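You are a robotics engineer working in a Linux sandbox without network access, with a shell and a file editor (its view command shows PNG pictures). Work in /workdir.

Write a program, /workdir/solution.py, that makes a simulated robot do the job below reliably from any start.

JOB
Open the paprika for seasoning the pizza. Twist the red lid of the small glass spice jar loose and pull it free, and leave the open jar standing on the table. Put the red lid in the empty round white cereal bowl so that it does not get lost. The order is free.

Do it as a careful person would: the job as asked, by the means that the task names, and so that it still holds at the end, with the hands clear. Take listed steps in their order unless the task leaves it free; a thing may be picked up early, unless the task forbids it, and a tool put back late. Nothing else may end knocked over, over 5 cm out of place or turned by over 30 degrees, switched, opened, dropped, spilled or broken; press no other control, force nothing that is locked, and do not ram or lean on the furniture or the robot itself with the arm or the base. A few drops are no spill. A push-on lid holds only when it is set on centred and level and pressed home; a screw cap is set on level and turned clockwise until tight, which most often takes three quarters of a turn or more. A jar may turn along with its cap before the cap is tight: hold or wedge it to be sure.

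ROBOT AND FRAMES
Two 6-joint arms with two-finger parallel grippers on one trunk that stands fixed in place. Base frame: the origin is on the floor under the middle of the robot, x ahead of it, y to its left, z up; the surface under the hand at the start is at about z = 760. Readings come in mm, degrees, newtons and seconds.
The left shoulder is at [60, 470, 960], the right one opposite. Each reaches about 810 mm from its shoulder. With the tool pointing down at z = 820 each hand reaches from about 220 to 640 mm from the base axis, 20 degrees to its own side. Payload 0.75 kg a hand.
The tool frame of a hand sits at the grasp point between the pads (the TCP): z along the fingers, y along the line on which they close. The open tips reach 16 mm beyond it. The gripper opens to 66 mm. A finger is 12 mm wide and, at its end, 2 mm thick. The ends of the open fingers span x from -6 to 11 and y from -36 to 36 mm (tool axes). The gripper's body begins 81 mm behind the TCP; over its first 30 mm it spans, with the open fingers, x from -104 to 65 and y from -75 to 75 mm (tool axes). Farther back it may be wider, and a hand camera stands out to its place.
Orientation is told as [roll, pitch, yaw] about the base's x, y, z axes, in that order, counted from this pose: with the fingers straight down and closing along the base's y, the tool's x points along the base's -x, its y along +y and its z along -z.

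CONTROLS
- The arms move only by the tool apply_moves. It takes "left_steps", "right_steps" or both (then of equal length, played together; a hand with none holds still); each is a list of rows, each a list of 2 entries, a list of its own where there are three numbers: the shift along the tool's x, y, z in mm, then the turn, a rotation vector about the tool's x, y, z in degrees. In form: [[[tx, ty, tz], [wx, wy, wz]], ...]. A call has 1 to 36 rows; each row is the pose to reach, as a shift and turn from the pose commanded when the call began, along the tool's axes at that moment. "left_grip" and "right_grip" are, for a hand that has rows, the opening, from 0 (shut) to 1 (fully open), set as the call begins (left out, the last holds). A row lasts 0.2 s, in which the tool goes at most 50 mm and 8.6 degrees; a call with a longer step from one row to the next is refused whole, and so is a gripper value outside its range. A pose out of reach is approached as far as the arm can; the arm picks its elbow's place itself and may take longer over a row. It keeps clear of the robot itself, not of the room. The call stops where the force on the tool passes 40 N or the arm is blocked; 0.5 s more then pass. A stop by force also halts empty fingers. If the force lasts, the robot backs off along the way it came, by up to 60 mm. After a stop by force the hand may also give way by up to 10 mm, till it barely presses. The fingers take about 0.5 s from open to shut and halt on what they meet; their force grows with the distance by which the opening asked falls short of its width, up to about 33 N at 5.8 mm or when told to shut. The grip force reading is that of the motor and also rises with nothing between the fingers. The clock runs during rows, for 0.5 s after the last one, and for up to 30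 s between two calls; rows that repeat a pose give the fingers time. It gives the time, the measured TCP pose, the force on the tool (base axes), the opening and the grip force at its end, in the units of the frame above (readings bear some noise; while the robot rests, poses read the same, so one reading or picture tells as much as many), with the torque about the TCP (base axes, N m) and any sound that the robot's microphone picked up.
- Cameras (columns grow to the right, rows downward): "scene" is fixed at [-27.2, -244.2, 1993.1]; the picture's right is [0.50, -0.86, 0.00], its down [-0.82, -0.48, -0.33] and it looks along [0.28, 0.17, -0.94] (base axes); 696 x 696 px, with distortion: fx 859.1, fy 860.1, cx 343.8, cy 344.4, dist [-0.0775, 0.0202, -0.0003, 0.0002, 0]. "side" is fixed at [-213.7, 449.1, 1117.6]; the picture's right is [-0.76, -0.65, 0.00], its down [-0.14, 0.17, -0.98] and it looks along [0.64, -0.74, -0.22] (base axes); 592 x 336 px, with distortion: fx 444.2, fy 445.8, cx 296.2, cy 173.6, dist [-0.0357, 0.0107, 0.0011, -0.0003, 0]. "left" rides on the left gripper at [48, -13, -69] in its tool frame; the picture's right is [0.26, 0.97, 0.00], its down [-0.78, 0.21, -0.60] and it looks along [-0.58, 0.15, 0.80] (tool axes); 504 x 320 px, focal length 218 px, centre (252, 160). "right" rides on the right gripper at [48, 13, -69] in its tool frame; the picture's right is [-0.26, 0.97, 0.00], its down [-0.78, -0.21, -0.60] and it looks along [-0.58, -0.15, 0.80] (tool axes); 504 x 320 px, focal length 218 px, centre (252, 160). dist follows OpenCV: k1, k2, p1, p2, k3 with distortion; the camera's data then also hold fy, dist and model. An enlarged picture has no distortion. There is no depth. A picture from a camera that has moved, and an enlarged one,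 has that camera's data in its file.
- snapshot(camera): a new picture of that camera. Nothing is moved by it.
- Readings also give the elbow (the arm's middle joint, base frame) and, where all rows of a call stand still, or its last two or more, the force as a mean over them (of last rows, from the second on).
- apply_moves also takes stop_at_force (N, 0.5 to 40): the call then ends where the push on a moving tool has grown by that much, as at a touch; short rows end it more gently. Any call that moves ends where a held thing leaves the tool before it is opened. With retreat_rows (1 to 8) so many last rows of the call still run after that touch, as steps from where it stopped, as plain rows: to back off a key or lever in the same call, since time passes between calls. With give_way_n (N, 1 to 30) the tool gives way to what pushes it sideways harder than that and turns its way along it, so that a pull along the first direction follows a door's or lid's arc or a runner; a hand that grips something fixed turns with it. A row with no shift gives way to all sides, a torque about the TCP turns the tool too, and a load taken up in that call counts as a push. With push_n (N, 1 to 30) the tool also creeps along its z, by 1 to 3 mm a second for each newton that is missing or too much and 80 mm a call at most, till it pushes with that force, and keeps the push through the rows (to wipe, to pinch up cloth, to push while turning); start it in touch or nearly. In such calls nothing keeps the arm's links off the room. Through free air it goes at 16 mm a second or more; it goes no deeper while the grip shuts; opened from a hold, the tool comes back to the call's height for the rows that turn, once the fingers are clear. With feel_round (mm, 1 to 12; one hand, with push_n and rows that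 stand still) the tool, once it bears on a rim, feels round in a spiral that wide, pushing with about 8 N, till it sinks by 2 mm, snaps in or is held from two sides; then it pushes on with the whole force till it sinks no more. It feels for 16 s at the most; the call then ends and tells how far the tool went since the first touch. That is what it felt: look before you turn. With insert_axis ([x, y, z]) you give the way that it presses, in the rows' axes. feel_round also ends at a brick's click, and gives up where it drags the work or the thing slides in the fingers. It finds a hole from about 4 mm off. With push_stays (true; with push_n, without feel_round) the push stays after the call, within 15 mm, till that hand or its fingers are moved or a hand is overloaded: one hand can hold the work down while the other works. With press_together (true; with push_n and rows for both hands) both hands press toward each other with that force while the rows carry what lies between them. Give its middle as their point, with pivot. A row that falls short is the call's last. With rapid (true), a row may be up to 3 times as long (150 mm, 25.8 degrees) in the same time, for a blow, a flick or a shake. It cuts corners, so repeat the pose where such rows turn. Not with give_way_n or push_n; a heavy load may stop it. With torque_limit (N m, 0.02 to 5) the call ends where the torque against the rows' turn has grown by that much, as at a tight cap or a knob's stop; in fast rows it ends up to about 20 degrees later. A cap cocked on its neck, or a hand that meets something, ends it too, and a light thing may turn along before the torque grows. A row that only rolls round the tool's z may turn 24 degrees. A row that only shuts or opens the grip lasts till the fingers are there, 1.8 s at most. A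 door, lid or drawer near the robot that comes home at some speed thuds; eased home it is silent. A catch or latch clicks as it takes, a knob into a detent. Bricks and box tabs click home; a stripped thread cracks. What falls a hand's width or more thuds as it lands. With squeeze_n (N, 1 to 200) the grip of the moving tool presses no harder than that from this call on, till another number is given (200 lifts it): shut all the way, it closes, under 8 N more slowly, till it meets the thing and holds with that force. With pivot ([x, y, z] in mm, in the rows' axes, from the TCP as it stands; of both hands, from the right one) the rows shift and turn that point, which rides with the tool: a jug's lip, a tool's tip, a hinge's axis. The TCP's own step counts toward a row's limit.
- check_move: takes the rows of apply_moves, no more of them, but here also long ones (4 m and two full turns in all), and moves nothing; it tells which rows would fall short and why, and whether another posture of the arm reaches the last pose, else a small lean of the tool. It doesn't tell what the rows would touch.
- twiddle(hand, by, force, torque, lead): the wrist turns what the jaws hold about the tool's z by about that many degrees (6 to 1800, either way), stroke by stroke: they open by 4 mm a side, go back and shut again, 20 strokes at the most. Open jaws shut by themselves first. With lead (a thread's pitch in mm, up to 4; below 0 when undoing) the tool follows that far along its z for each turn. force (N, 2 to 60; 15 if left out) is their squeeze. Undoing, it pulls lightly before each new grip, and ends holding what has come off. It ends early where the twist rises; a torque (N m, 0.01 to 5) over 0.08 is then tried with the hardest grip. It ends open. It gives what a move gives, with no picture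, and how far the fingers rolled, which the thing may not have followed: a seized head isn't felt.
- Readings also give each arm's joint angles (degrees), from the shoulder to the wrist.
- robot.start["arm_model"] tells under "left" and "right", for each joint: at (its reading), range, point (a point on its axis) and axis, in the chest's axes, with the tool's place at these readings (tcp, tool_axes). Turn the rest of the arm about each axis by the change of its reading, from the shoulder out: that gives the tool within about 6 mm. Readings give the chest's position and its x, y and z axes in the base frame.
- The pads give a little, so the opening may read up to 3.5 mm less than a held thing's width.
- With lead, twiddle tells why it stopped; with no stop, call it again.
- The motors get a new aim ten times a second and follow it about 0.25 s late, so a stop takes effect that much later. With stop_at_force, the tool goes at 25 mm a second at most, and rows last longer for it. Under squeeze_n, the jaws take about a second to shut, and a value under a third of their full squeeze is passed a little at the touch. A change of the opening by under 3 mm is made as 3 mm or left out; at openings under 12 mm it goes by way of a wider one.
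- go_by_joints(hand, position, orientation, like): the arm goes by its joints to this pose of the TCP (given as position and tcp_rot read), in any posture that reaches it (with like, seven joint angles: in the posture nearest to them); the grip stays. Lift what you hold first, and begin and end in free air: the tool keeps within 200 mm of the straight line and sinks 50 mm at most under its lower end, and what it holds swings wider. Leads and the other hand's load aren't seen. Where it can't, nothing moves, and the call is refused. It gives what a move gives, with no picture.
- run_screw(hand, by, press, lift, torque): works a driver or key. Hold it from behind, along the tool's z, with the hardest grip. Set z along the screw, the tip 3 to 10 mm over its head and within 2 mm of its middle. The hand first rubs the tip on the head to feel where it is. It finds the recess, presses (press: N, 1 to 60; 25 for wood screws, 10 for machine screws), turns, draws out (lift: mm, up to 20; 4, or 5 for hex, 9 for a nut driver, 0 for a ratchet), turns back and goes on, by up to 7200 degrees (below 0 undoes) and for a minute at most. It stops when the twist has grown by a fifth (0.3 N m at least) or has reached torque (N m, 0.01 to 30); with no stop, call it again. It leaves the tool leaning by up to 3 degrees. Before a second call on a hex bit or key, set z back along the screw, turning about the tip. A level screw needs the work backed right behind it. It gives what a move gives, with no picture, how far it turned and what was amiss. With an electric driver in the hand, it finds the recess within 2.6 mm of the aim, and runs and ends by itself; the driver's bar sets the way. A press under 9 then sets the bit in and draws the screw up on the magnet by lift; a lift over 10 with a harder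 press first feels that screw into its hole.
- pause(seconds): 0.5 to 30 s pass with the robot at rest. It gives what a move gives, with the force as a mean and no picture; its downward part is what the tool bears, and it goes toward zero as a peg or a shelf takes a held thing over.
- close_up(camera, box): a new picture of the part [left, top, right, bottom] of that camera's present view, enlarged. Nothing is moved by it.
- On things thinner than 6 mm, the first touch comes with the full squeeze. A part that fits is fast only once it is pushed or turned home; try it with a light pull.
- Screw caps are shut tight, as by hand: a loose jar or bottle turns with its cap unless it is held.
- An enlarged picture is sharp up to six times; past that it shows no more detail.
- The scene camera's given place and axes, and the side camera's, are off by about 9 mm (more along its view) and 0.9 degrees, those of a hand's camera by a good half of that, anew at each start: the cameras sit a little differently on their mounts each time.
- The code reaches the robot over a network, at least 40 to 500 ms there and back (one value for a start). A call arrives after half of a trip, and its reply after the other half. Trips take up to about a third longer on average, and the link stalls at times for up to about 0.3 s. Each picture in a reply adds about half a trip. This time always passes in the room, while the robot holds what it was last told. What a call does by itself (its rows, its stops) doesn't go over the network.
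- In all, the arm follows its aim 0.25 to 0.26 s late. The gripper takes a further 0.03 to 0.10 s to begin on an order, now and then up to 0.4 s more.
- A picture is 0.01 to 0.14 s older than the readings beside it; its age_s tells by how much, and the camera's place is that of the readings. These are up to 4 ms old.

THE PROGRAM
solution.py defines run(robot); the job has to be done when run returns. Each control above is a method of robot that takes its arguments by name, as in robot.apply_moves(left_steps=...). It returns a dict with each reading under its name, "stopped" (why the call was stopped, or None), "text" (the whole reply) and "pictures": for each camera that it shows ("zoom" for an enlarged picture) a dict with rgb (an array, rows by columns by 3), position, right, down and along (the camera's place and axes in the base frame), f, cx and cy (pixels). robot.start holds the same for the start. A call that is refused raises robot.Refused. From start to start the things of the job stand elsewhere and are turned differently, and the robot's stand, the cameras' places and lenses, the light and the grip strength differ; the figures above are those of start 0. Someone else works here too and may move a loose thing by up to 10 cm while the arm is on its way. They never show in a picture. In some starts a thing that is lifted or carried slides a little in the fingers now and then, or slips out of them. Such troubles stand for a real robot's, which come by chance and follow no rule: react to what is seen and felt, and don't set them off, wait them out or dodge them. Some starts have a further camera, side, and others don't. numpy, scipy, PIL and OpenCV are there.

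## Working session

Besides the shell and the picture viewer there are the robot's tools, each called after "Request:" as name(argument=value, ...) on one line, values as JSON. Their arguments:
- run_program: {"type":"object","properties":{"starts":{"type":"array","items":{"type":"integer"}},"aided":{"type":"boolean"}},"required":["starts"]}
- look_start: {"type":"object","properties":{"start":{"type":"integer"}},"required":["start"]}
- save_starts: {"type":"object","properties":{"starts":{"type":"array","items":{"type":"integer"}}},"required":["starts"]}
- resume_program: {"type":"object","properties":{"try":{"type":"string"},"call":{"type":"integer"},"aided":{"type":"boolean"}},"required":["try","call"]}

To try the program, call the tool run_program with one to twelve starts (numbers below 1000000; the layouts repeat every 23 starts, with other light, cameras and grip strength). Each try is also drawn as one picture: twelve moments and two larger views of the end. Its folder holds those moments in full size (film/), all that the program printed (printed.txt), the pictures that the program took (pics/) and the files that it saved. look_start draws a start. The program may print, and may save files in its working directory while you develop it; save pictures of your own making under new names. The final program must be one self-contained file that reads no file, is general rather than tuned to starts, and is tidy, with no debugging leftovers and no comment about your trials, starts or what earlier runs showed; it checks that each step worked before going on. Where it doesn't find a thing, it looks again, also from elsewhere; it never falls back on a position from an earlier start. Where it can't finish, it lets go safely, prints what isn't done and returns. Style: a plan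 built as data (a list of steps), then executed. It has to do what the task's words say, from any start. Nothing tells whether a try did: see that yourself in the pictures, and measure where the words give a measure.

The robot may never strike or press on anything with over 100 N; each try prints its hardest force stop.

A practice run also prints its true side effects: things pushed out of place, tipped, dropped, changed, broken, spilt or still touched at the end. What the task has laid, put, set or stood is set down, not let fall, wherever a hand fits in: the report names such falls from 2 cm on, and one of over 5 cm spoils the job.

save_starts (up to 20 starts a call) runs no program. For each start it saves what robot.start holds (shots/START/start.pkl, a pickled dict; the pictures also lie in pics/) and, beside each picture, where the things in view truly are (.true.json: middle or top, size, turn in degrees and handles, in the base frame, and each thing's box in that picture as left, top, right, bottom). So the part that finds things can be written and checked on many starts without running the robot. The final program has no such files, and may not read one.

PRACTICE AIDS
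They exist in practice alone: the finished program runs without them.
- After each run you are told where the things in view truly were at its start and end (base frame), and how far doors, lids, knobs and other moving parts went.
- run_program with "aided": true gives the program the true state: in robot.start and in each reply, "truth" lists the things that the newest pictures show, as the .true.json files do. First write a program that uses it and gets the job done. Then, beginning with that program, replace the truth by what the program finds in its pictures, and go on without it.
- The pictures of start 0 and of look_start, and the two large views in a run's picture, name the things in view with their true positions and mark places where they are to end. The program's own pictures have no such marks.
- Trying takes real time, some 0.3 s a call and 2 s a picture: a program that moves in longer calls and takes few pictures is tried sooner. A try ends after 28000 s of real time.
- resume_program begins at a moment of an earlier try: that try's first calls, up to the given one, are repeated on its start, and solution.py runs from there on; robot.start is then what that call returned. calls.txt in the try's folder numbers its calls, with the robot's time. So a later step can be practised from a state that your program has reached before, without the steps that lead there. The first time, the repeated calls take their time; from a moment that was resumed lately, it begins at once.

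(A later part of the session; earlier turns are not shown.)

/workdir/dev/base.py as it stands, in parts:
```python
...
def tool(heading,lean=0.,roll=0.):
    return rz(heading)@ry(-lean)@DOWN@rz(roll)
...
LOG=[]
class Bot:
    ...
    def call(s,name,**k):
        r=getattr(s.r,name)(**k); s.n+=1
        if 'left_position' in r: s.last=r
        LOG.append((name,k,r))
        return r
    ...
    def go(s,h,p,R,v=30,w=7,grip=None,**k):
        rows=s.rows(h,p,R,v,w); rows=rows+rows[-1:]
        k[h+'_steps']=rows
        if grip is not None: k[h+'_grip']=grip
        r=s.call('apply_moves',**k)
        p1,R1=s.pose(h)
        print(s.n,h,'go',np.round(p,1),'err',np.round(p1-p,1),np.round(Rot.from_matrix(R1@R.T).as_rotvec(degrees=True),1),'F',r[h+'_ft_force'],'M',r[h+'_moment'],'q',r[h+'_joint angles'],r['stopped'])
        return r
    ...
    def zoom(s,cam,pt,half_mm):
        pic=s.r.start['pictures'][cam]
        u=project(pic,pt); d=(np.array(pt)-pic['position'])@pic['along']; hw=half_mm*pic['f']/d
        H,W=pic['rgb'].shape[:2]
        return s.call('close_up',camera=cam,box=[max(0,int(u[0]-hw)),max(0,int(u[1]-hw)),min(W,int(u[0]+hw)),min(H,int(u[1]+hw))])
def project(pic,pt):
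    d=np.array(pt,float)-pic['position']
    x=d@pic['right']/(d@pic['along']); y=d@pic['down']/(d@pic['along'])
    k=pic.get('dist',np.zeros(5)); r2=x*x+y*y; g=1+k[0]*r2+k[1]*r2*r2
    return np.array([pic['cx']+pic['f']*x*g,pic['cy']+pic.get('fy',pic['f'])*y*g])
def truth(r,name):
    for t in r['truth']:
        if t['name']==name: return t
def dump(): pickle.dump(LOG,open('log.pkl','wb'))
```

```bash
cd /workdir; ls runs/003_start17 runs/003_start17/pics; cut -c1-420 runs/003_start17/printed.txt | head -48; cat runs/003_start17/calls.txt | cut -c1-200
```

```text
runs/003_start17:
calls.txt
film
film.png
log.pkl
pics
printed.txt
solution.py

runs/003_start17/pics:
000_left.json
000_left.png
000_right.json
000_right.png
000_scene.json
000_scene.png
000_side.json
000_side.png
005_zoom.json
005_zoom.png
009_zoom.json
009_zoom.png
011_left.json
011_left.png
012_zoom.json
012_zoom.png
013_zoom.json
013_zoom.png
dict_keys(['stopped', 'text', 'time', 'left_position', 'left_tcp_rot', 'left_ft_force', 'left_moment', 'left_finger_gap', 'left_gripper_force', 'left_joint angles', 'left_elbow', 'right_position', 'right_tcp_rot', 'right_ft_force', 'right_moment', 'right_finger_gap', 'right_gripper_force', 'right_joint angles', 'right_elbow', 'chest position', 'chest axes', 'truth', 'pictures', 'arm_model']) <class 'list'>
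1 right go [ 300 -300 1050] err [ 0.6  2.1 -2.2] [-0.2  0.6  0.1] F [10.6, 8.6, 5.6] M [-0.19, 0.34, -0.05] q [35.4, -11.5, 0.0, 105.0, 0.2, 87.1, -9.7] None
time: 2.2
left_position: [282.8, 63.4, 1077.4]
left_tcp_rot: [0.6, 0.4, -0.1]
left_ft_force: [0.7, -4.1, 2.7]
left_moment: [0.26, 0.02, 0.05]
left_finger_gap: 66.0
left_gripper_force: 0.1
left_joint angles: [61.2, 23.3, 0.0, 54.2, 0.1, 103.3, 61.1]
left_elbow: [143.1, 318.0, 1212.1]
right_position: [300.6, -297.9, 1047.8]
right_tcp_rot: [0.3, 0.6, 45.1]
right_ft_force: [10.6, 8.6, 5.6]
right_moment: [-0.19, 0.34, -0.05]
right_finger_gap: 66.0
right_gripper_force: 0.1
right_joint angles: [35.4, -11.5, 0.0, 105.0, 0.2, 87.1, -9.7]
right_elbow: [58.9, -471.2, 1266.0]
right joints allow a turn about the tool's z of: [180.0, -160.0]
chest position: [0.1, 0.0, 959.9]
chest axes: [[1.0, 0.0, 0.0], [0.0, 1.0, 0.0], [0.0, 0.0, 1.0]]
[] dict_keys(['stopped', 'text', 'time', 'left_position', 'left_tcp_rot', 'left_ft_force', 'left_moment', 'left_finger_gap', 'left_gripper_force', 'left_joint angles', 'left_elbow', 'right_position', 'right_tcp_rot', 'right_ft_force', 'right_moment', 'right_finger_gap', 'right_gripper_force', 'right_joint angles', 'right_elbow', "right joints allow a turn about the tool's z of", 'chest position', 'chest axes', 'truth
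2 left go [400   0 930] err [ 0.  -0.2  3.5] [-0.3 -0.1  0.2] F [-12.8, 16.1, -3.0] M [-0.24, -0.31, 0.06] q [54.1, 58.4, 0.0, 18.7, 0.1, 102.6, -35.7] None
3 left go [400   0 930] err [ 0.8  0.4 -0.1] [ 0.1 -0.  -0.1] F [-9.7, 14.9, -2.2] M [-0.39, -0.15, 0.02] q [54.1, 59.2, 0.0, 17.9, -0.1, 103.1, -36.0] None
1.67 times; it has an f, cx and cy of its own {'position': array([ 967.8,  -60.6, 1164.3]), 'right': array([0.0336, 0.9994, 0.    ]), 'down': array([ 0.3099, -0.0104, -0.9507]), 'along': array([-0.9502,  0.032 , -0.3101]), 'f': 696.8, 'cx': 246.5, 'cy': 215.4, 'age_s': 0.091, 'rgb': (335, 592, 3)}
5 left go [400   0 930] err [ -0.4   0.8 -19.3] [ 1.4  0.9 -0.4] F [9.6, -10.8, -2.8] M [-0.04, 0.12, -0.05] q [54.1, 60.0, 0.0, 20.0, -0.1, 101.7, 53.6] None
6 left go [400   0 930] err [-0.5  0.1 -2.6] [0.3 0.2 0.2] F [12.4, -18.6, -0.2] M [0.33, 0.05, 0.0] q [54.1, 59.0, 0.0, 18.8, 0.1, 102.6, 54.3] None
{'stopped': None, 'text': 'left hand would fall short: row 1, 2 (row 1: the arm is stretched; short by 298.0 mm and 0.0 degrees; no clear posture reaches the last pose from here)', 'left hand would fall short': 'row 1, 2 (row 1: the arm is stretched; short by 298.0 mm and 0.0 degrees; no clear posture reaches the last pose from here)', 'truth': [{'name': 'spice jar', 'centre': [488.0, -35.0, 810.0], 'size': [43.0, 43
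taken dict_keys(['stopped', 'text', 'taken', 'truth', 'pictures'])
{'position': array([350.8, -13.6, 996.3]), 'right': array([-0.2605,  0.9655,  0.0048]), 'down': array([0.7771, 0.2068, 0.5944]), 'along': array([ 0.5729,  0.1585, -0.8042]), 'f': 435.7, 'cx': 252.0, 'cy': 200.0, 'age_s': 0.047, 'rgb': (320, 504, 3)}
{'position': array([350.8, -13.6, 996.4]), 'right': array([-0.2605,  0.9655,  0.0047]), 'down': array([0.7771, 0.2068, 0.5944]), 'along': array([ 0.5729,  0.1585, -0.8042]), 'f': 217.8, 'cx': 252.0, 'cy': 160.0, 'age_s': 0.023, 'rgb': (320, 504, 3)}
time: 13.5
left_position: [399.4, 0.2, 927.8]
left_tcp_rot: [0.2, 0.2, 0.2]
left_ft_force: [13.2, -20.0, 1.5]
left_mean force: [13.82, -19.8, 0.22]
left_moment: [0.34, 0.11, 0.0]
left_finger_gap: 66.0
left_gripper_force: 0.1
left_joint angles: [54.1, 58.6, 0.0, 19.5, 0.1, 102.3, 54.3]
left_elbow: [227.8, 236.8, 1065.0]
right_position: [300.1, -299.6, 1047.3]
right_tcp_rot: [0.3, 0.6, 45.0]
right_ft_force: [5.2, 4.7, 1.4]
right_mean force: [5.94, 4.95, 1.42]
right_moment: [-0.04, 0.08, -0.02]
right_finger_gap: 66.0
1 2.2 s apply_moves
2 5.7 s apply_moves
3 6.7 s apply_moves
4 6.8 s close_up
5 10.3 s apply_moves
6 11.4 s apply_moves
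7 11.5 s close_up
8 11.7 s check_move
9 11.9 s snapshot
10 12.1 s close_up
11 12.3 s close_up
12 13.5 s pause
```

```bash
cd /workdir; python3 - <<'E'
from PIL import Image
W=Image.new('RGB',(1184,670))
for i,f in enumerate(['005_zoom','009_zoom','011_left','012_zoom']):
    W.paste(Image.open(f'runs/003_start17/pics/{f}.png'),((i%2)*592,(i//2)*335))
W.save('/tmp/m0.png')
E
```

```text
(no output)
```

View /tmp/m0.png

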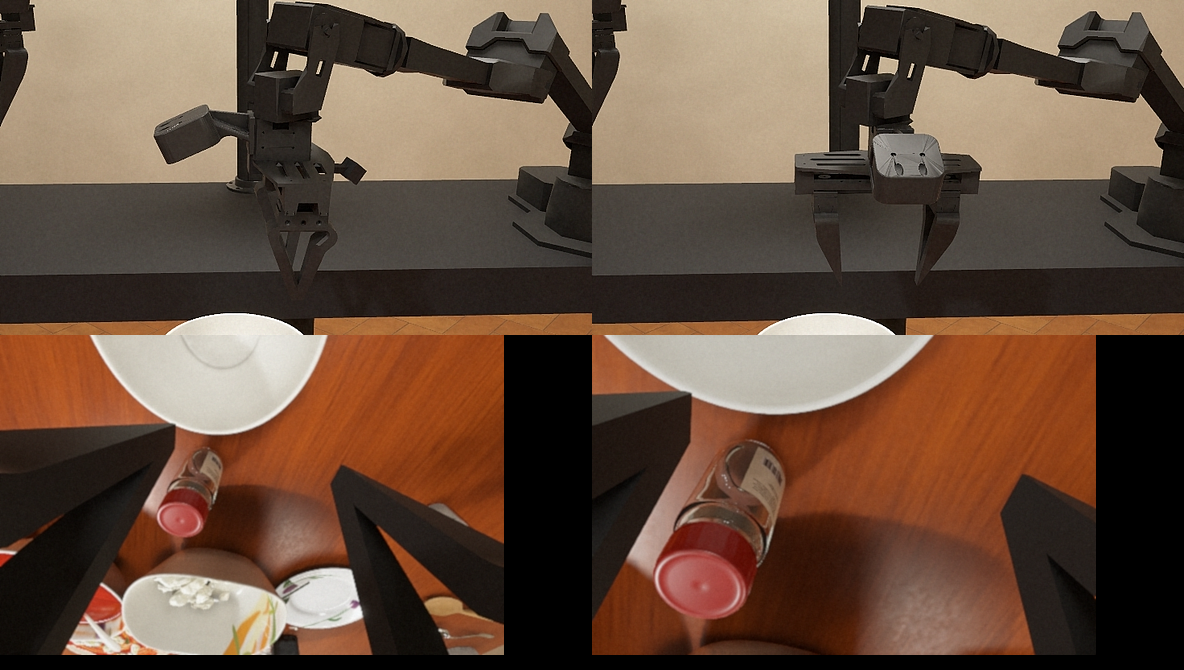

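```bash
cd /workdir; cat > dev/e2.py <<'E'
def look(b,h,pt,half):
    r=b.call('snapshot',camera=h); pic=r['pictures'][h]
    u=project(pic,pt); d=(np.array(pt)-pic['position'])@pic['along']; hw=half*pic['f']/d
    box=[max(0,int(u[0]-hw*1.575)),max(0,int(u[1]-hw)),min(504,int(u[0]+hw*1.575)),min(320,int(u[1]+hw))]
    b.call('close_up',camera=h,box=box)
def run(robot):
    b=Bot(robot); LOG.append(('start',{},robot.start))
    J=np.array(truth(robot.start,'lid')['centre'])
    try:
        b.go('left',[300,300,1050],tool(-30))
        b.go('right',[300,-130,1020],tool(0)); b.go('right',[300,-130,1020],tool(0))
        b.go('left',[450,400,1050],tool(-30))
        b.zoom('side',[300,-130,1095],100)
        b.go('right',[300,-130,1020],tool(90)); b.go('right',[300,-130,1020],tool(90))
        b.zoom('side',[300,-130,1095],100)
        b.go('right',[300,-250,1020],tool(45))
        for z in (980,930,895):
            b.go('left',[J[0],J[1],z],tool(-60)); b.go('left',[J[0],J[1],z],tool(-60))
            look(b,'left',J,50)
        for hd in (-20,-100):
            b.go('left',[J[0],J[1],895],tool(hd)); b.go('left',[J[0],J[1],895],tool(hd))
            look(b,'left',J,45)
        b.go('left',[J[0],J[1]+100,1020],tool(-60))
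        R=tool(65,65); G=np.array([J[0],J[1],810.])
        for back,up in ((100,60),(60,10)):
            p=G-R[:,2]*back+[0,0,up]
            b.go('right',p,R); b.go('right',p,R)
            look(b,'right',J-[0,0,20],60)
        b.zoom('side',G,150)
        print(b.call('pause',seconds=1)['text'])
    finally:
        dump()
E
cat dev/base.py dev/e2.py > solution.py
```

```text
(no output)
```

Request:
run_program(starts=[1], aided=true)

```text
start 1: the program ran to its end; ended at 48 s after 40 calls; force stops 0; side effects: none; picture: runs/004_start1/film.png
truly, at the start (base frame, mm): spice jar middle [338.0, 48.0, 810.0], turned -137.0 degrees; lid middle [338.0, 48.0, 854.0], turned -137.0 degrees; small bowl middle [388.0, -327.0, 794.0], turned 1.0 degrees; salt shaker middle [420.0, 170.0, 804.0], turned -90.0 degrees; mozzarella piece middle [584.0, -119.0, 795.0], turned -87.0 degrees; mozzarella piece middle [582.0, -95.0, 794.0], turned -80.0 degrees; mozzarella piece middle [614.0, -142.0, 805.0], turned -89.0 degrees; mozzarella piece middle [597.0, -135.0, 784.0], turned -98.0 degrees; mozzarella piece middle [621.0, -113.0, 801.0], turned -56.0 degrees; mozzarella piece middle [638.0, -148.0, 798.0], turned -91.0 degrees; mozzarella crumb middle [576.0, -70.0, 772.0], turned -82.0 degrees; mozzarella piece middle [599.0, -65.0, 790.0], turned -100.0 degrees; square bowl middle [634.0, -85.0, 804.0], turned -90.0 degrees
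truly, at the end (base frame, mm): spice jar middle [338.0, 48.0, 810.0], turned -137.0 degrees; lid middle [338.0, 48.0, 854.0], turned -137.0 degrees; small bowl middle [388.0, -327.0, 794.0], turned 1.0 degrees; salt shaker middle [420.0, 170.0, 804.0], turned -90.0 degrees; mozzarella crumb middle [576.0, -70.0, 772.0], turned -82.0 degrees; mozzarella piece middle [582.0, -95.0, 794.0], turned -80.0 degrees; mozzarella piece middle [584.0, -119.0, 795.0], turned -87.0 degrees; mozzarella piece middle [599.0, -65.0, 790.0], turned -100.0 degrees; mozzarella piece middle [603.0, -92.0, 791.0], turned -92.0 degrees; mozzarella piece middle [597.0, -111.0, 778.0], turned -88.0 degrees; mozzarella piece middle [613.0, -85.0, 778.0], turned -104.0 degrees; mozzarella piece middle [597.0, -135.0, 784.0], turned -98.0 degrees; mozzarella crumb middle [627.0, -63.0, 769.0], turned -88.0 degrees; mozzarella piece middle [621.0, -113.0, 801.0], turned -56.0 degrees; mozzarella crumb middle [639.0, -24.0, 773.0], turned -75.0 degrees; mozzarella piece middle [614.0, -142.0, 805.0], turned -89.0 degrees
eft go [338.  48. 895.] err [ 2.  -1.9  1.7] [-0.1  0.1  0.2] F [0.9, -2.8, 6.4] M [0.26, 0.26, 0.04] q [56.5, 34.3, 0.0, 70.8, 0.1, 75.0, -3.4] None
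19 left go [338.  48. 895.] err [-0.1  1.6 -4.8] [0.5 0.4 0.2] F [3.7, -6.1, 4.3] M [0.28, 0.25, 0.0] q [56.5, 34.3, 0.0, 72.0, 0.1, 74.3, -3.4] None
22 left go [338.  48. 895.] err [-0.6  2.2 -6.5] [ 0.5  0.3 -0.3] F [-0.8, 2.9, -2.7] M [-0.33, -0.18, -0.04] q [56.5, 34.3, 0.0, 72.4, 0.0, 74.1, 36.2] None
23 left go [338.  48. 895.] err [-0.8  1.8 -4.1] [0.7 0.4 0.1] F [-3.8, 7.7, -4.7] M [-0.31, -0.2, -0.02] q [56.6, 34.3, 0.0, 71.9, 0.0, 74.6, 36.7] None
26 left go [338.  48. 895.] err [-1.  -1.6 -3.7] [0.  0.  0.2] F [-0.7, -0.2, -5.3] M [-0.21, -0.25, 0.0] q [56.8, 34.2, 0.0, 72.0, 0.0, 73.8, -43.1] None
27 left go [338.  48. 895.] err [-0.8  0.1 -3.4] [0.1 0.2 0.1] F [4.4, -6.6, -5.0] M [-0.29, -0.28, 0.0] q [56.7, 34.2, 0.0, 72.0, 0.1, 74.2, -43.3] None
30 left go [ 338.  148. 1020.] err [1.6 0.2 4.1] [-0.4  0.  -0.6] F [8.7, -10.6, -0.3] M [-0.21, -0.3, -0.01] q [48.9, 13.1, 0.0, 79.8, 0.2, 86.9, -11.8] None
31 right go [299.7 -34.1 912.3] err [  3.5 -51.2  37.9] [-12.1   7.6  -4.2] F [2.9, -0.8, 3.3] M [-0.01, 0.28, 0.33] q [55.6, 0.6, 0.0, 126.8, 66.9, 5.1, -69.0] None
32 right go [299.7 -34.1 912.3] err [  3.9 -49.1  36.7] [-11.3   7.4  -4.1] F [1.1, 0.0, 1.4] M [0.01, 0.07, 0.2] q [55.7, 1.1, 0.0, 127.1, 85.6, 4.8, -87.6] None
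35 right go [315.   -1.3 845.4] err [-4.1 -4.7 -7.8] [-1.1  1.  -0. ] F [-6.3, -10.0, 7.7] M [-0.43, 0.22, -0.09] q [59.8, 30.4, 0.0, 120.5, 171.5, 34.6, -174.9] None
36 right go [315.   -1.3 845.4] err [-1.1 -0.1 -2. ] [-0.1  0.2  0.1] F [-8.1, -10.1, 6.4] M [-0.32, 0.14, -0.11] q [59.7, 30.4, 0.0, 119.7, 171.5, 35.0, -175.2] None
time: 47.9
left_position: [339.4, 149.5, 1026.0]
left_tcp_rot: [-0.2, -0.4, -60.5]
left_ft_force: [8.5, -8.8, 1.1]
left_mean force: [8.22, -9.57, 1.19]
left_moment: [0.06, -0.05, -0.05]
left_finger_gap: 66.0
left_gripper_force: 0.1
left_joint angles: [48.8, 12.8, 0.0, 79.9, 0.3, 87.0, -11.8]
left_elbow: [141.9, 375.9, 1238.9]
right_position: [314.6, -0.8, 843.9]
right_tcp_rot: [0.3, -64.9, 64.8]
right_ft_force: [-5.2, -6.9, 5.4]
right_mean force: [-5.99, -7.74, 5.89]
right_moment: [-0.25, 0.13, -0.13]
right_finger_gap: 66.0
right_gripper_force: 0.1
right_joint angles: [59.7, 30.4, 0.0, 119.5, 171.4, 35.1, -175.2]
right_elbow: [162.8, -294.1, 1188.0]
chest position: [-0.1, 0.0, 959.9]
chest axes: [[1.0, 0.0, 0.0], [0.0, 1.0, 0.0], [0.0, 0.0, 1.0]]
```

```bash
cd /workdir; ls runs/004_start1/pics | grep png | tr '\n' ' '; cat > dev/mont.py <<'E'
import sys
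from PIL import Image
out=sys.argv[1]; cols=int(sys.argv[2]); fs=sys.argv[3:]
ims=[Image.open(f).convert('RGB') for f in fs]
w=max(i.width for i in ims); h=max(i.height for i in ims)
W=Image.new('RGB',(w*cols,h*((len(ims)+cols-1)//cols)))
for i,im in enumerate(ims): W.paste(im,((i%cols)*w,(i//cols)*h))
W.save(out)
E
cd runs/004_start1/pics; python3 /workdir/dev/mont.py /tmp/m0.png 3 $(ls *zoom.png)
```

```text
000_left.png 000_right.png 000_scene.png 000_side.png 006_zoom.png 010_zoom.png 015_left.png 016_zoom.png 019_left.png 020_zoom.png 024_left.png 025_zoom.png 028_left.png 030_zoom.png 033_left.png 035_zoom.png 040_right.png 041_zoom.png 045_right.png 046_zoom.png 047_zoom.png 
```

View /tmp/m0.png

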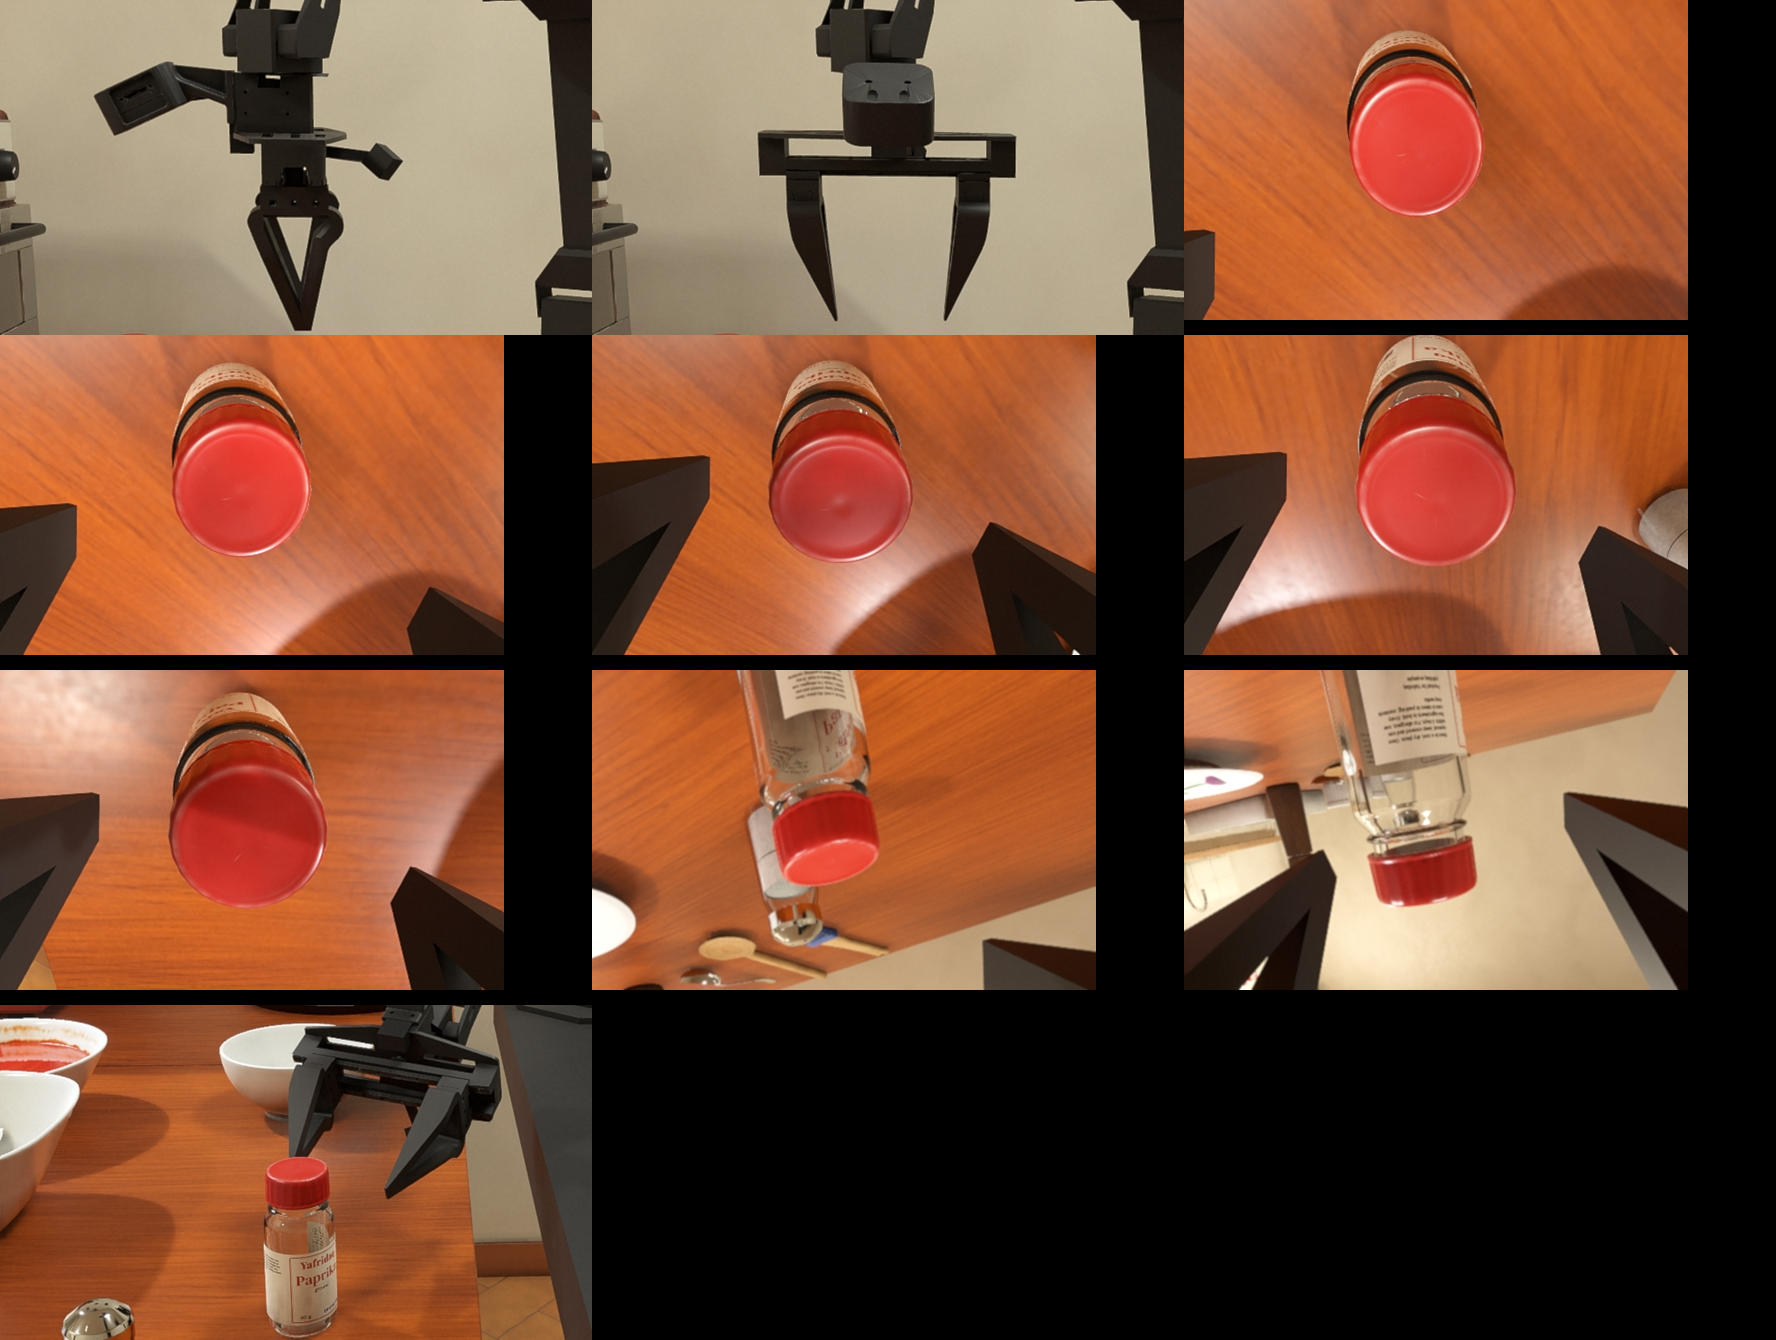

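```bash
cd /workdir; cat > dev/rect.py <<'E'
import pickle, numpy as np, cv2, sys, json, glob
def proj(pic,P):
    d=P-pic['position']; z=d@pic['along']
    x=d@pic['right']/z; y=d@pic['down']/z
    k=pic.get('dist',np.zeros(5)); r2=x*x+y*y; g=1+k[0]*r2+k[1]*r2*r2
    return np.stack([pic['cx']+pic['f']*x*g,pic['cy']+pic.get('fy',pic['f'])*y*g],-1)
def top(pic,z,x0=100,x1=750,y0=-450,y1=450,s=2.):
    xs=np.arange(x1,x0,-s); ys=np.arange(y1,y0,-s)
    X,Y=np.meshgrid(xs,ys,indexing='ij')
    uv=proj(pic,np.stack([X,Y,np.full_like(X,z)],-1)).astype(np.float32)
    return cv2.remap(pic['rgb'],uv[...,0]-.5,uv[...,1]-.5,cv2.INTER_LINEAR)
def things(s):
    th={}
    for f in glob.glob(f'/workdir/shots/{s}/pics/*.true.json'):
        for t in json.load(open(f))['things']: th[t['name']]=t
    return th
if __name__=='__main__':
    ims=[]
    for s,z in [(0,760),(7,760),(17,760),(18,760),(16,760),(15,760),(0,833),(18,833),(13,833)]:
        st=pickle.load(open(f'shots/{s}/start.pkl','rb'))
        im=top(st['pictures']['scene'],z).copy()
        for x in range(100,750,50):
            cv2.line(im,(0,(750-x)//2),(12,(750-x)//2),(0,255,0)); cv2.putText(im,str(x),(14,(750-x)//2+4),0,.35,(0,255,0))
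        for y in range(-400,450,100):
            cv2.putText(im,str(y),((450-y)//2-10,320),0,.35,(0,255,0))
        cv2.putText(im,f'{s} z={z}',(60,20),0,.6,(0,255,255))
        ims.append(im)
    cv2.imwrite('/tmp/m0.png',np.vstack([np.hstack(ims[i:i+3]) for i in (0,3,6)])[...,::-1])
E
python3 dev/rect.py
```

```text
(no output)
```

View /tmp/m0.png

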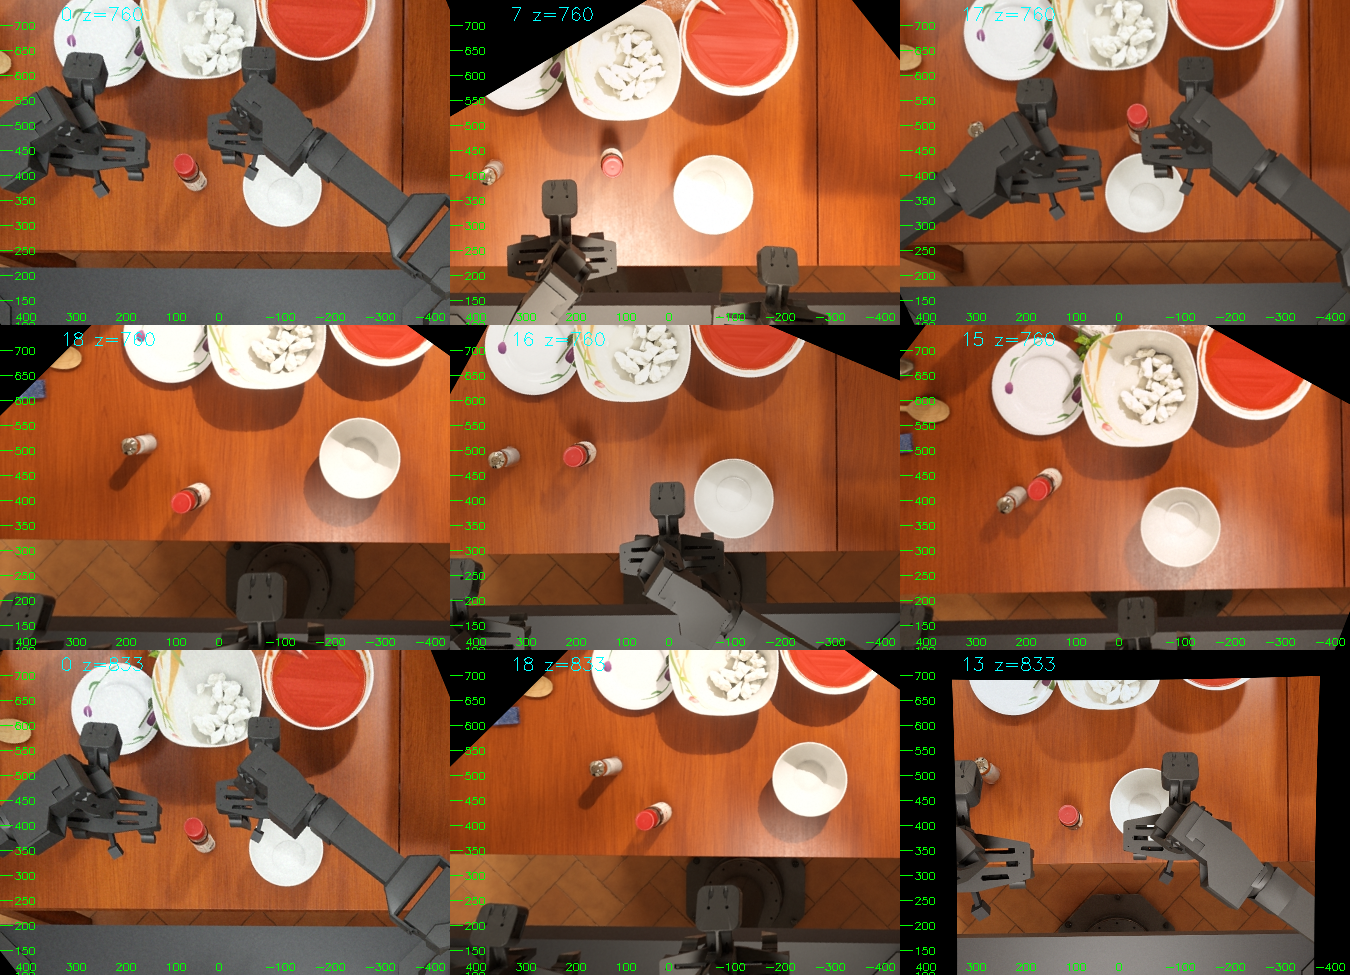

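```bash
cd /workdir; cat > dev/kin.py <<'E'
import numpy as np, math
from scipy.spatial.transform import Rotation as Rot
DOWN=np.diag([-1.,1.,-1.])
def rx(d): return Rot.from_euler('x',d,degrees=True).as_matrix()
def rz(d): return Rot.from_euler('z',d,degrees=True).as_matrix()
def ry(d): return Rot.from_euler('y',d,degrees=True).as_matrix()
def tool(heading,lean=0.,roll=0.): return rz(heading)@ry(-lean)@DOWN@rz(roll)
SH={'left':np.array([60,470,960.]),'right':np.array([60,-470,960.])}
M={'left':-1,'right':1}
L1,L2,L3,OFF=305.9,300.,199.7,11.23
T=np.array([[0,0,1.],[0,1,0],[-1,0,0]])
def ik(h,p,R,flip=False):
    w=np.array(p)-R[:,2]*L3-SH[h]; r=math.hypot(w[0],w[1]); d=np.linalg.norm(w)
    if d>L1+L2-0.5: return None
    a=math.degrees(math.atan2(w[1],w[0]))
    up=math.degrees(math.atan2(w[2],r)+math.acos((L1*L1+d*d-L2*L2)/(2*L1*d)))
    bend=180-math.degrees(math.acos((L1*L1+L2*L2-d*d)/(2*L1*L2)))
    q2=90-up-OFF; q4=bend+OFF
    A=(rz(a)@ry(bend-up)).T@R@T.T
    q5,q6,q7=Rot.from_matrix(A).as_euler('XYX',degrees=True)
    if flip: q5,q6,q7=q5-math.copysign(180,q5),-q6,q7-math.copysign(180,q7)
    m=M[h]
    return np.array([m*a,q2,0,q4,m*q5,q6,m*q7])
if __name__=='__main__':
    import pickle
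    for n,k,r in pickle.load(open('runs/004_start1/log.pkl','rb'))[::5]:
        if 'left_position' in r:
            for h in SH:
                R=Rot.from_euler('xyz',r[h+'_tcp_rot'],degrees=True).as_matrix()@DOWN
                print(h,np.round(ik(h,r[h+'_position'],R)-r[h+'_joint angles'],1))
E
python3 dev/kin.py
cat > dev/feas.py <<'E'
import sys; sys.path.insert(0,'/workdir/dev')
from kin import *; from rect import things
FOOT=np.array([(s,y) for s,w in [(-16,37),(0,42),(20,52),(40,62),(62,77),(85,77),(108,77),(130,45),(160,45),(190,45),(230,45)] for y in np.linspace(-w,w,5)])
def obst(th):
    S=np.array(th['salt shaker']['centre'][:2]); B=np.array(th['small bowl']['centre'][:2])
    return [(B,75),(S,21),(S+[214,-255],118),(S+[216,-52],100),(S+[262,-473],112)],S[0]-190
def clear(P,obs): return np.min([np.linalg.norm(P-c,axis=-1)-r for c,r in obs],0)
def plan(J,obs,edge,Dmax=565,margin=22):
    B=obs[0][0]; out={}
    G=np.array([(x,y) for x in np.arange(edge+45,600,10) for y in np.arange(-250,300,10)]+[J])
    G=G[clear(G,obs)>21+25]
    for top,hold in (('left','right'),('right','left')):
        Ws=G[np.linalg.norm(G-SH[top][:2],axis=1)<Dmax]
        Ws=Ws[np.argsort(np.linalg.norm(Ws-J,axis=1))]
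        for W in Ws:
            hs=np.arange(-40,130,5)*M[hold]; c,s=np.cos(np.radians(hs)),np.sin(np.radians(hs))
            P=W+np.stack([-FOOT[:,0]*c[:,None]-FOOT[:,1]*s[:,None],-FOOT[:,0]*s[:,None]+FOOT[:,1]*c[:,None]],-1)
            cl=clear(P,obs).min(1)
            wr=W-190*np.stack([c,s],-1)
            ok=(cl>margin)&(wr[:,0]>235)&(np.linalg.norm(wr-SH[hold][:2],axis=1)<535)
            if ok.any():
                out[top]=(int(np.linalg.norm(W-J)),W.tolist(),hs[ok].tolist()); break
    return out
if __name__=='__main__':
  for s in range(23):
    th=things(s); obs,edge=obst(th); J=np.array(th['lid']['centre'][:2])
    o=plan(J,obs,edge)
    print(s,J,obs[0][0],edge,'Lbowl',int(np.linalg.norm(obs[0][0]-SH['left'][:2])),'Rbowl',int(np.linalg.norm(obs[0][0]-SH['right'][:2])),{k:(v[0],v[1],v[2][0],v[2][-1]) for k,v in o.items()})
E
python3 dev/feas.py
```

```text
left [ 0.  -0.   0.   0.1 -0.  -0.1  0. ]
right [-0.  -0.   0.   0.   0.  -0.   0.1]
left [-0.  -0.   0.   0.1 -0.  -0.1  0.1]
right [-0.1 -0.   0.   0.   0.   0.   0. ]
left [ 0. -0.  0.  0.  0. -0.  0.]
right [ 0.  -0.1  0.   0.1  0.  -0.1 -0. ]
left [-0.  -0.   0.   0.   0.1 -0.   0.1]
right [-0.  -0.   0.   0.  -0.1 -0.1  0.1]
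left [ 0.1 -0.1  0.   0.1 -0.  -0.1  0. ]
right [-0.1  0.   0.  -0.  -0.2  0.1  0.1]
left [-0.  -0.1  0.  -0.  -0.   0.   0.1]
right [-0.   0.1  0.   0.  -0.  -0.   0.1]
0 [364.  38.] [ 334. -140.] 230.0 Lbowl 668 Rbowl 428 {'left': (56, [385.0, 90.0], 40, 40), 'right': (29, [355.0, 10.0], -55, -85)}
1 [338.  48.] [ 388. -327.] 230.0 Lbowl 861 Rbowl 357 {'left': (0, [338.0, 48.0], 60, 120), 'right': (28, [335.0, 20.0], -60, -75)}
2 [425.  87.] [ 409. -172.] 280.0 Lbowl 730 Rbowl 458 {'left': (0, [425.0, 87.0], 20, 50), 'right': (104, [355.0, 10.0], -55, -95)}
3 [499. 116.] [ 408. -110.] 230.0 Lbowl 676 Rbowl 500 {'left': (82, [425.0, 80.0], 15, 15), 'right': (178, [355.0, 10.0], -55, -70)}
4 [445. 135.] [ 502. -164.] 280.0 Lbowl 772 Rbowl 537 {'left': (0, [445.0, 135.0], 45, 70), 'right': (154, [355.0, 10.0], -55, -125)}
5 [325.  29.] [ 384. -121.] 230.0 Lbowl 673 Rbowl 476 {'left': (71, [325.0, 100.0], 65, 65), 'right': (9, [325.0, 20.0], -65, -90)}
6 [490. 134.] [350. -36.] 230.0 Lbowl 583 Rbowl 521 {}
7 [441. 136.] [383. -55.] 230.0 Lbowl 616 Rbowl 525 {'left': (83, [365.0, 170.0], 50, 50), 'right': (174, [295.0, 40.0], -75, -80)}
8 [379. 111.] [345. -29.] 280.0 Lbowl 574 Rbowl 525 {}
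9 [324.  37.] [ 350. -113.] 230.0 Lbowl 651 Rbowl 459 {'left': (95, [345.0, 130.0], 55, 55), 'right': (11, [315.0, 30.0], -70, -95)}
10 [371.  96.] [ 342. -140.] 230.0 Lbowl 672 Rbowl 434 {'left': (0, [371.0, 96.0], 45, 45), 'right': (84, [335.0, 20.0], -60, -75)}
11 [458.  32.] [ 322. -125.] 230.0 Lbowl 650 Rbowl 433 {'left': (38, [455.0, 70.0], 15, 15), 'right': (81, [395.0, -20.0], -95, -105)}
12 [432. 111.] [ 470. -129.] 280.0 Lbowl 725 Rbowl 533 {'left': (0, [432.0, 111.0], 30, 60), 'right': (127, [355.0, 10.0], -55, -125)}
13 [418.  96.] [440. -60.] 330.0 Lbowl 652 Rbowl 559 {'left': (36, [405.0, 130.0], 35, 35)}
14 [372. 146.] [ 513. -163.] 280.0 Lbowl 778 Rbowl 547 {'left': (0, [372.0, 146.0], 45, 90), 'right': (131, [335.0, 20.0], -60, -125)}
15 [452. 153.] [ 370. -105.] 230.0 Lbowl 653 Rbowl 478 {'left': (35, [425.0, 130.0], 35, 40), 'right': (177, [335.0, 20.0], -60, -85)}
16 [477. 172.] [ 393. -120.] 280.0 Lbowl 677 Rbowl 483 {'left': (52, [445.0, 130.0], 40, 40), 'right': (202, [355.0, 10.0], -55, -125)}
17 [488. -35.] [352. -45.] 280.0 Lbowl 592 Rbowl 515 {}
18 [421.  64.] [ 500. -255.] 330.0 Lbowl 848 Rbowl 489 {'left': (0, [421.0, 64.0], 15, 100), 'right': (82, [385.0, -10.0], -40, -105)}
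19 [385. 113.] [ 384. -129.] 280.0 Lbowl 681 Rbowl 470 {'left': (0, [385.0, 113.0], 40, 50), 'right': (105, [335.0, 20.0], -60, -100)}
20 [363. 103.] [ 433. -157.] 280.0 Lbowl 729 Rbowl 486 {'left': (0, [363.0, 103.0], 50, 70), 'right': (87, [335.0, 20.0], -60, -125)}
21 [367.  84.] [437. -97.] 280.0 Lbowl 680 Rbowl 530 {'left': (6, [365.0, 90.0], 50, 50), 'right': (71, [335.0, 20.0], -60, -125)}
22 [487. 172.] [353. -31.] 230.0 Lbowl 580 Rbowl 527 {}
```

```bash
cd /workdir; cat > dev/err.py <<'E'
import sys; sys.path.insert(0,'/workdir/dev')
from kin import *; from rect import *
from scipy.optimize import least_squares
a=np.linspace(0,2*np.pi,60,endpoint=False); C=np.stack([np.cos(a),np.sin(a),0*a],1)
def cyl(c,prof): return np.vstack([C*r+[c[0],c[1],z] for r,z in prof])
PROF={'lid':[(19.5,845),(19.5,862)],'small bowl':[(74.5,828),(65,800),(35,760)],'salt shaker':[(21,760),(21,815),(15,842),(5,848)],'spice jar':[(21,760),(21.5,828)]}
def fit(pic,things):
    H,W=pic['rgb'].shape[:2]
    ts=[t for t in things if 'box' in t and t['name'] in ('lid','small bowl','salt shaker')]
    def res(x):
        R=Rot.from_rotvec(x[:3],degrees=True).as_matrix(); p=dict(pic)
        for k in('right','down','along'): p[k]=R@pic[k]
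        p['position']=pic['position']+x[3:]
        r=[]
        for t in ts:
            uv=proj(p,cyl(t['centre'],PROF[t['name']])); b=np.r_[uv.min(0),uv.max(0)]
            b=np.clip(b,0,[W,H,W,H]); r+=list(b-t['box'])
        return np.r_[r,x[:3]/6,x[3:]/6]
    s=least_squares(res,np.zeros(6),loss='soft_l1')
    return s.x,len(ts),np.median(abs(s.fun[:-6])) if ts else 0
if __name__=='__main__':
  for s in range(16):
    st=pickle.load(open(f'shots/{s}/start.pkl','rb')); o=''
    for h in('left','right'):
        x,n,e=fit(st['pictures'][h],json.load(open(f'shots/{s}/pics/000_{h}.true.json'))['things'])
        o+=f'{h} {np.round(x,1)} n{n} e{e:.1f}   '
    print(s,o)
  for n,k,r in pickle.load(open('runs/004_start1/log.pkl','rb')):
    if n=='snapshot':
        x,m,e=fit(r['pictures'][k['camera']],r['truth']); print(k,np.round(x,1),m,round(e,1))
E
python3 dev/err.py
```

```text
0 left [  1.5  -7.    2.7 -33.2  -6.5  -1.4] n3 e0.8   right [ 4.   2.   0.4 -1.3 -0.7  4.7] n2 e0.1   
1 left [ 1.3 -2.2 -1.3  2.3  1.6 -5.2] n2 e0.3   right [-3.3 -0.8 -0.8  0.3 -0.7 -0.5] n1 e0.0   
2 left [  0.6  -3.6   1.3 -10.5  -8.7   0.5] n3 e0.5   right [ 1.6  1.5 -3.5  5.2  2.7 14.1] n3 e0.4   
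3 left [-1.4  1.7  2.5 -1.2 -1.1  7.1] n3 e0.3   right [ 0.6  3.7 -1.  15.5  5.   1.6] n2 e0.3   
4 left [-0.3  0.3 -2.8 -2.1  3.2  0.4] n3 e0.3   right [ 2.3  1.5 -3.2  3.  -0.9  2.9] n2 e0.3   
5 left [-0.2  0.2 -0.3  3.8  5.9 -1.8] n3 e0.2   right [ 3.1 -0.2  4.1 -3.4 -0.2  7.7] n2 e0.2   
6 left [ 1.6 -2.5 -1.1 -1.2 -1.8  3.6] n3 e0.2   right [-0.2  2.8 -1.2  7.3 -6.  -1.5] n2 e0.2   
7 left [ 0.7  2.   0.9 -1.1  4.2  1. ] n3 e0.2   right [ 0.1  1.8 -4.6  0.2 -1.9 -1.3] n2 e0.5   
8 left [ 0.3 -1.2 -1.1 -4.  -8.9  0.1] n3 e0.2   right [ 1.6  1.9 -0.1 -3.2 -1.9  9.5] n3 e0.4   
9 left [  0.2  -3.7   1.   -5.9   0.  -10.8] n3 e0.8   right [ 1.1  0.3  0.1 -0.1  0.   0.6] n1 e0.0   
10 left [-2.  -0.8  0.2  2.   0.8  0.6] n3 e0.1   right [-0.5 -0.7 -1.9  4.8 -9.5 -3.6] n3 e3.0   
11 left [ 2.4 -4.5 -3.8  1.2 -0.5 -1.8] n2 e0.2   right [ 2.9  0.2 -3.4 -5.6 -6.6  3.5] n2 e0.7   
12 left [-1.1 -0.9  7.6 -4.  -9.4  8.5] n3 e0.3   right [-2.2  0.2  0.5  2.9 -5.4  0.7] n2 e0.4   
13 left [ 0.1  1.2  1.8  1.2  0.6 -1.3] n3 e0.6   right [-0.2  1.8 -1.   1.8 -3.5  3. ] n2 e0.6   
14 left [-1.2 -0.2 -0.5 -0.6 -0.1  3.8] n1 e0.8   right [-0.1 -1.8 -1.2 -2.9  3.  12.5] n3 e0.5   
15 left [-2.7  2.5 -1.4 -1.5 -0.   5.7] n3 e0.5   right [ 0.7 -1.3  1.8  8.  -6.5 -0.2] n2 e0.7   
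{'camera': 'left'} [0. 0. 0. 0. 0. 0.] 0 0
{'camera': 'left'} [0. 0. 0. 0. 0. 0.] 0 0
{'camera': 'left'} [0. 0. 0. 0. 0. 0.] 0 0
{'camera': 'left'} [0. 0. 0. 0. 0. 0.] 0 0
{'camera': 'left'} [0. 0. 0. 0. 0. 0.] 0 0
{'camera': 'right'} [0. 0. 0. 0. 0. 0.] 0 0
{'camera': 'right'} [0. 0. 0. 0. 0. 0.] 0 0
```

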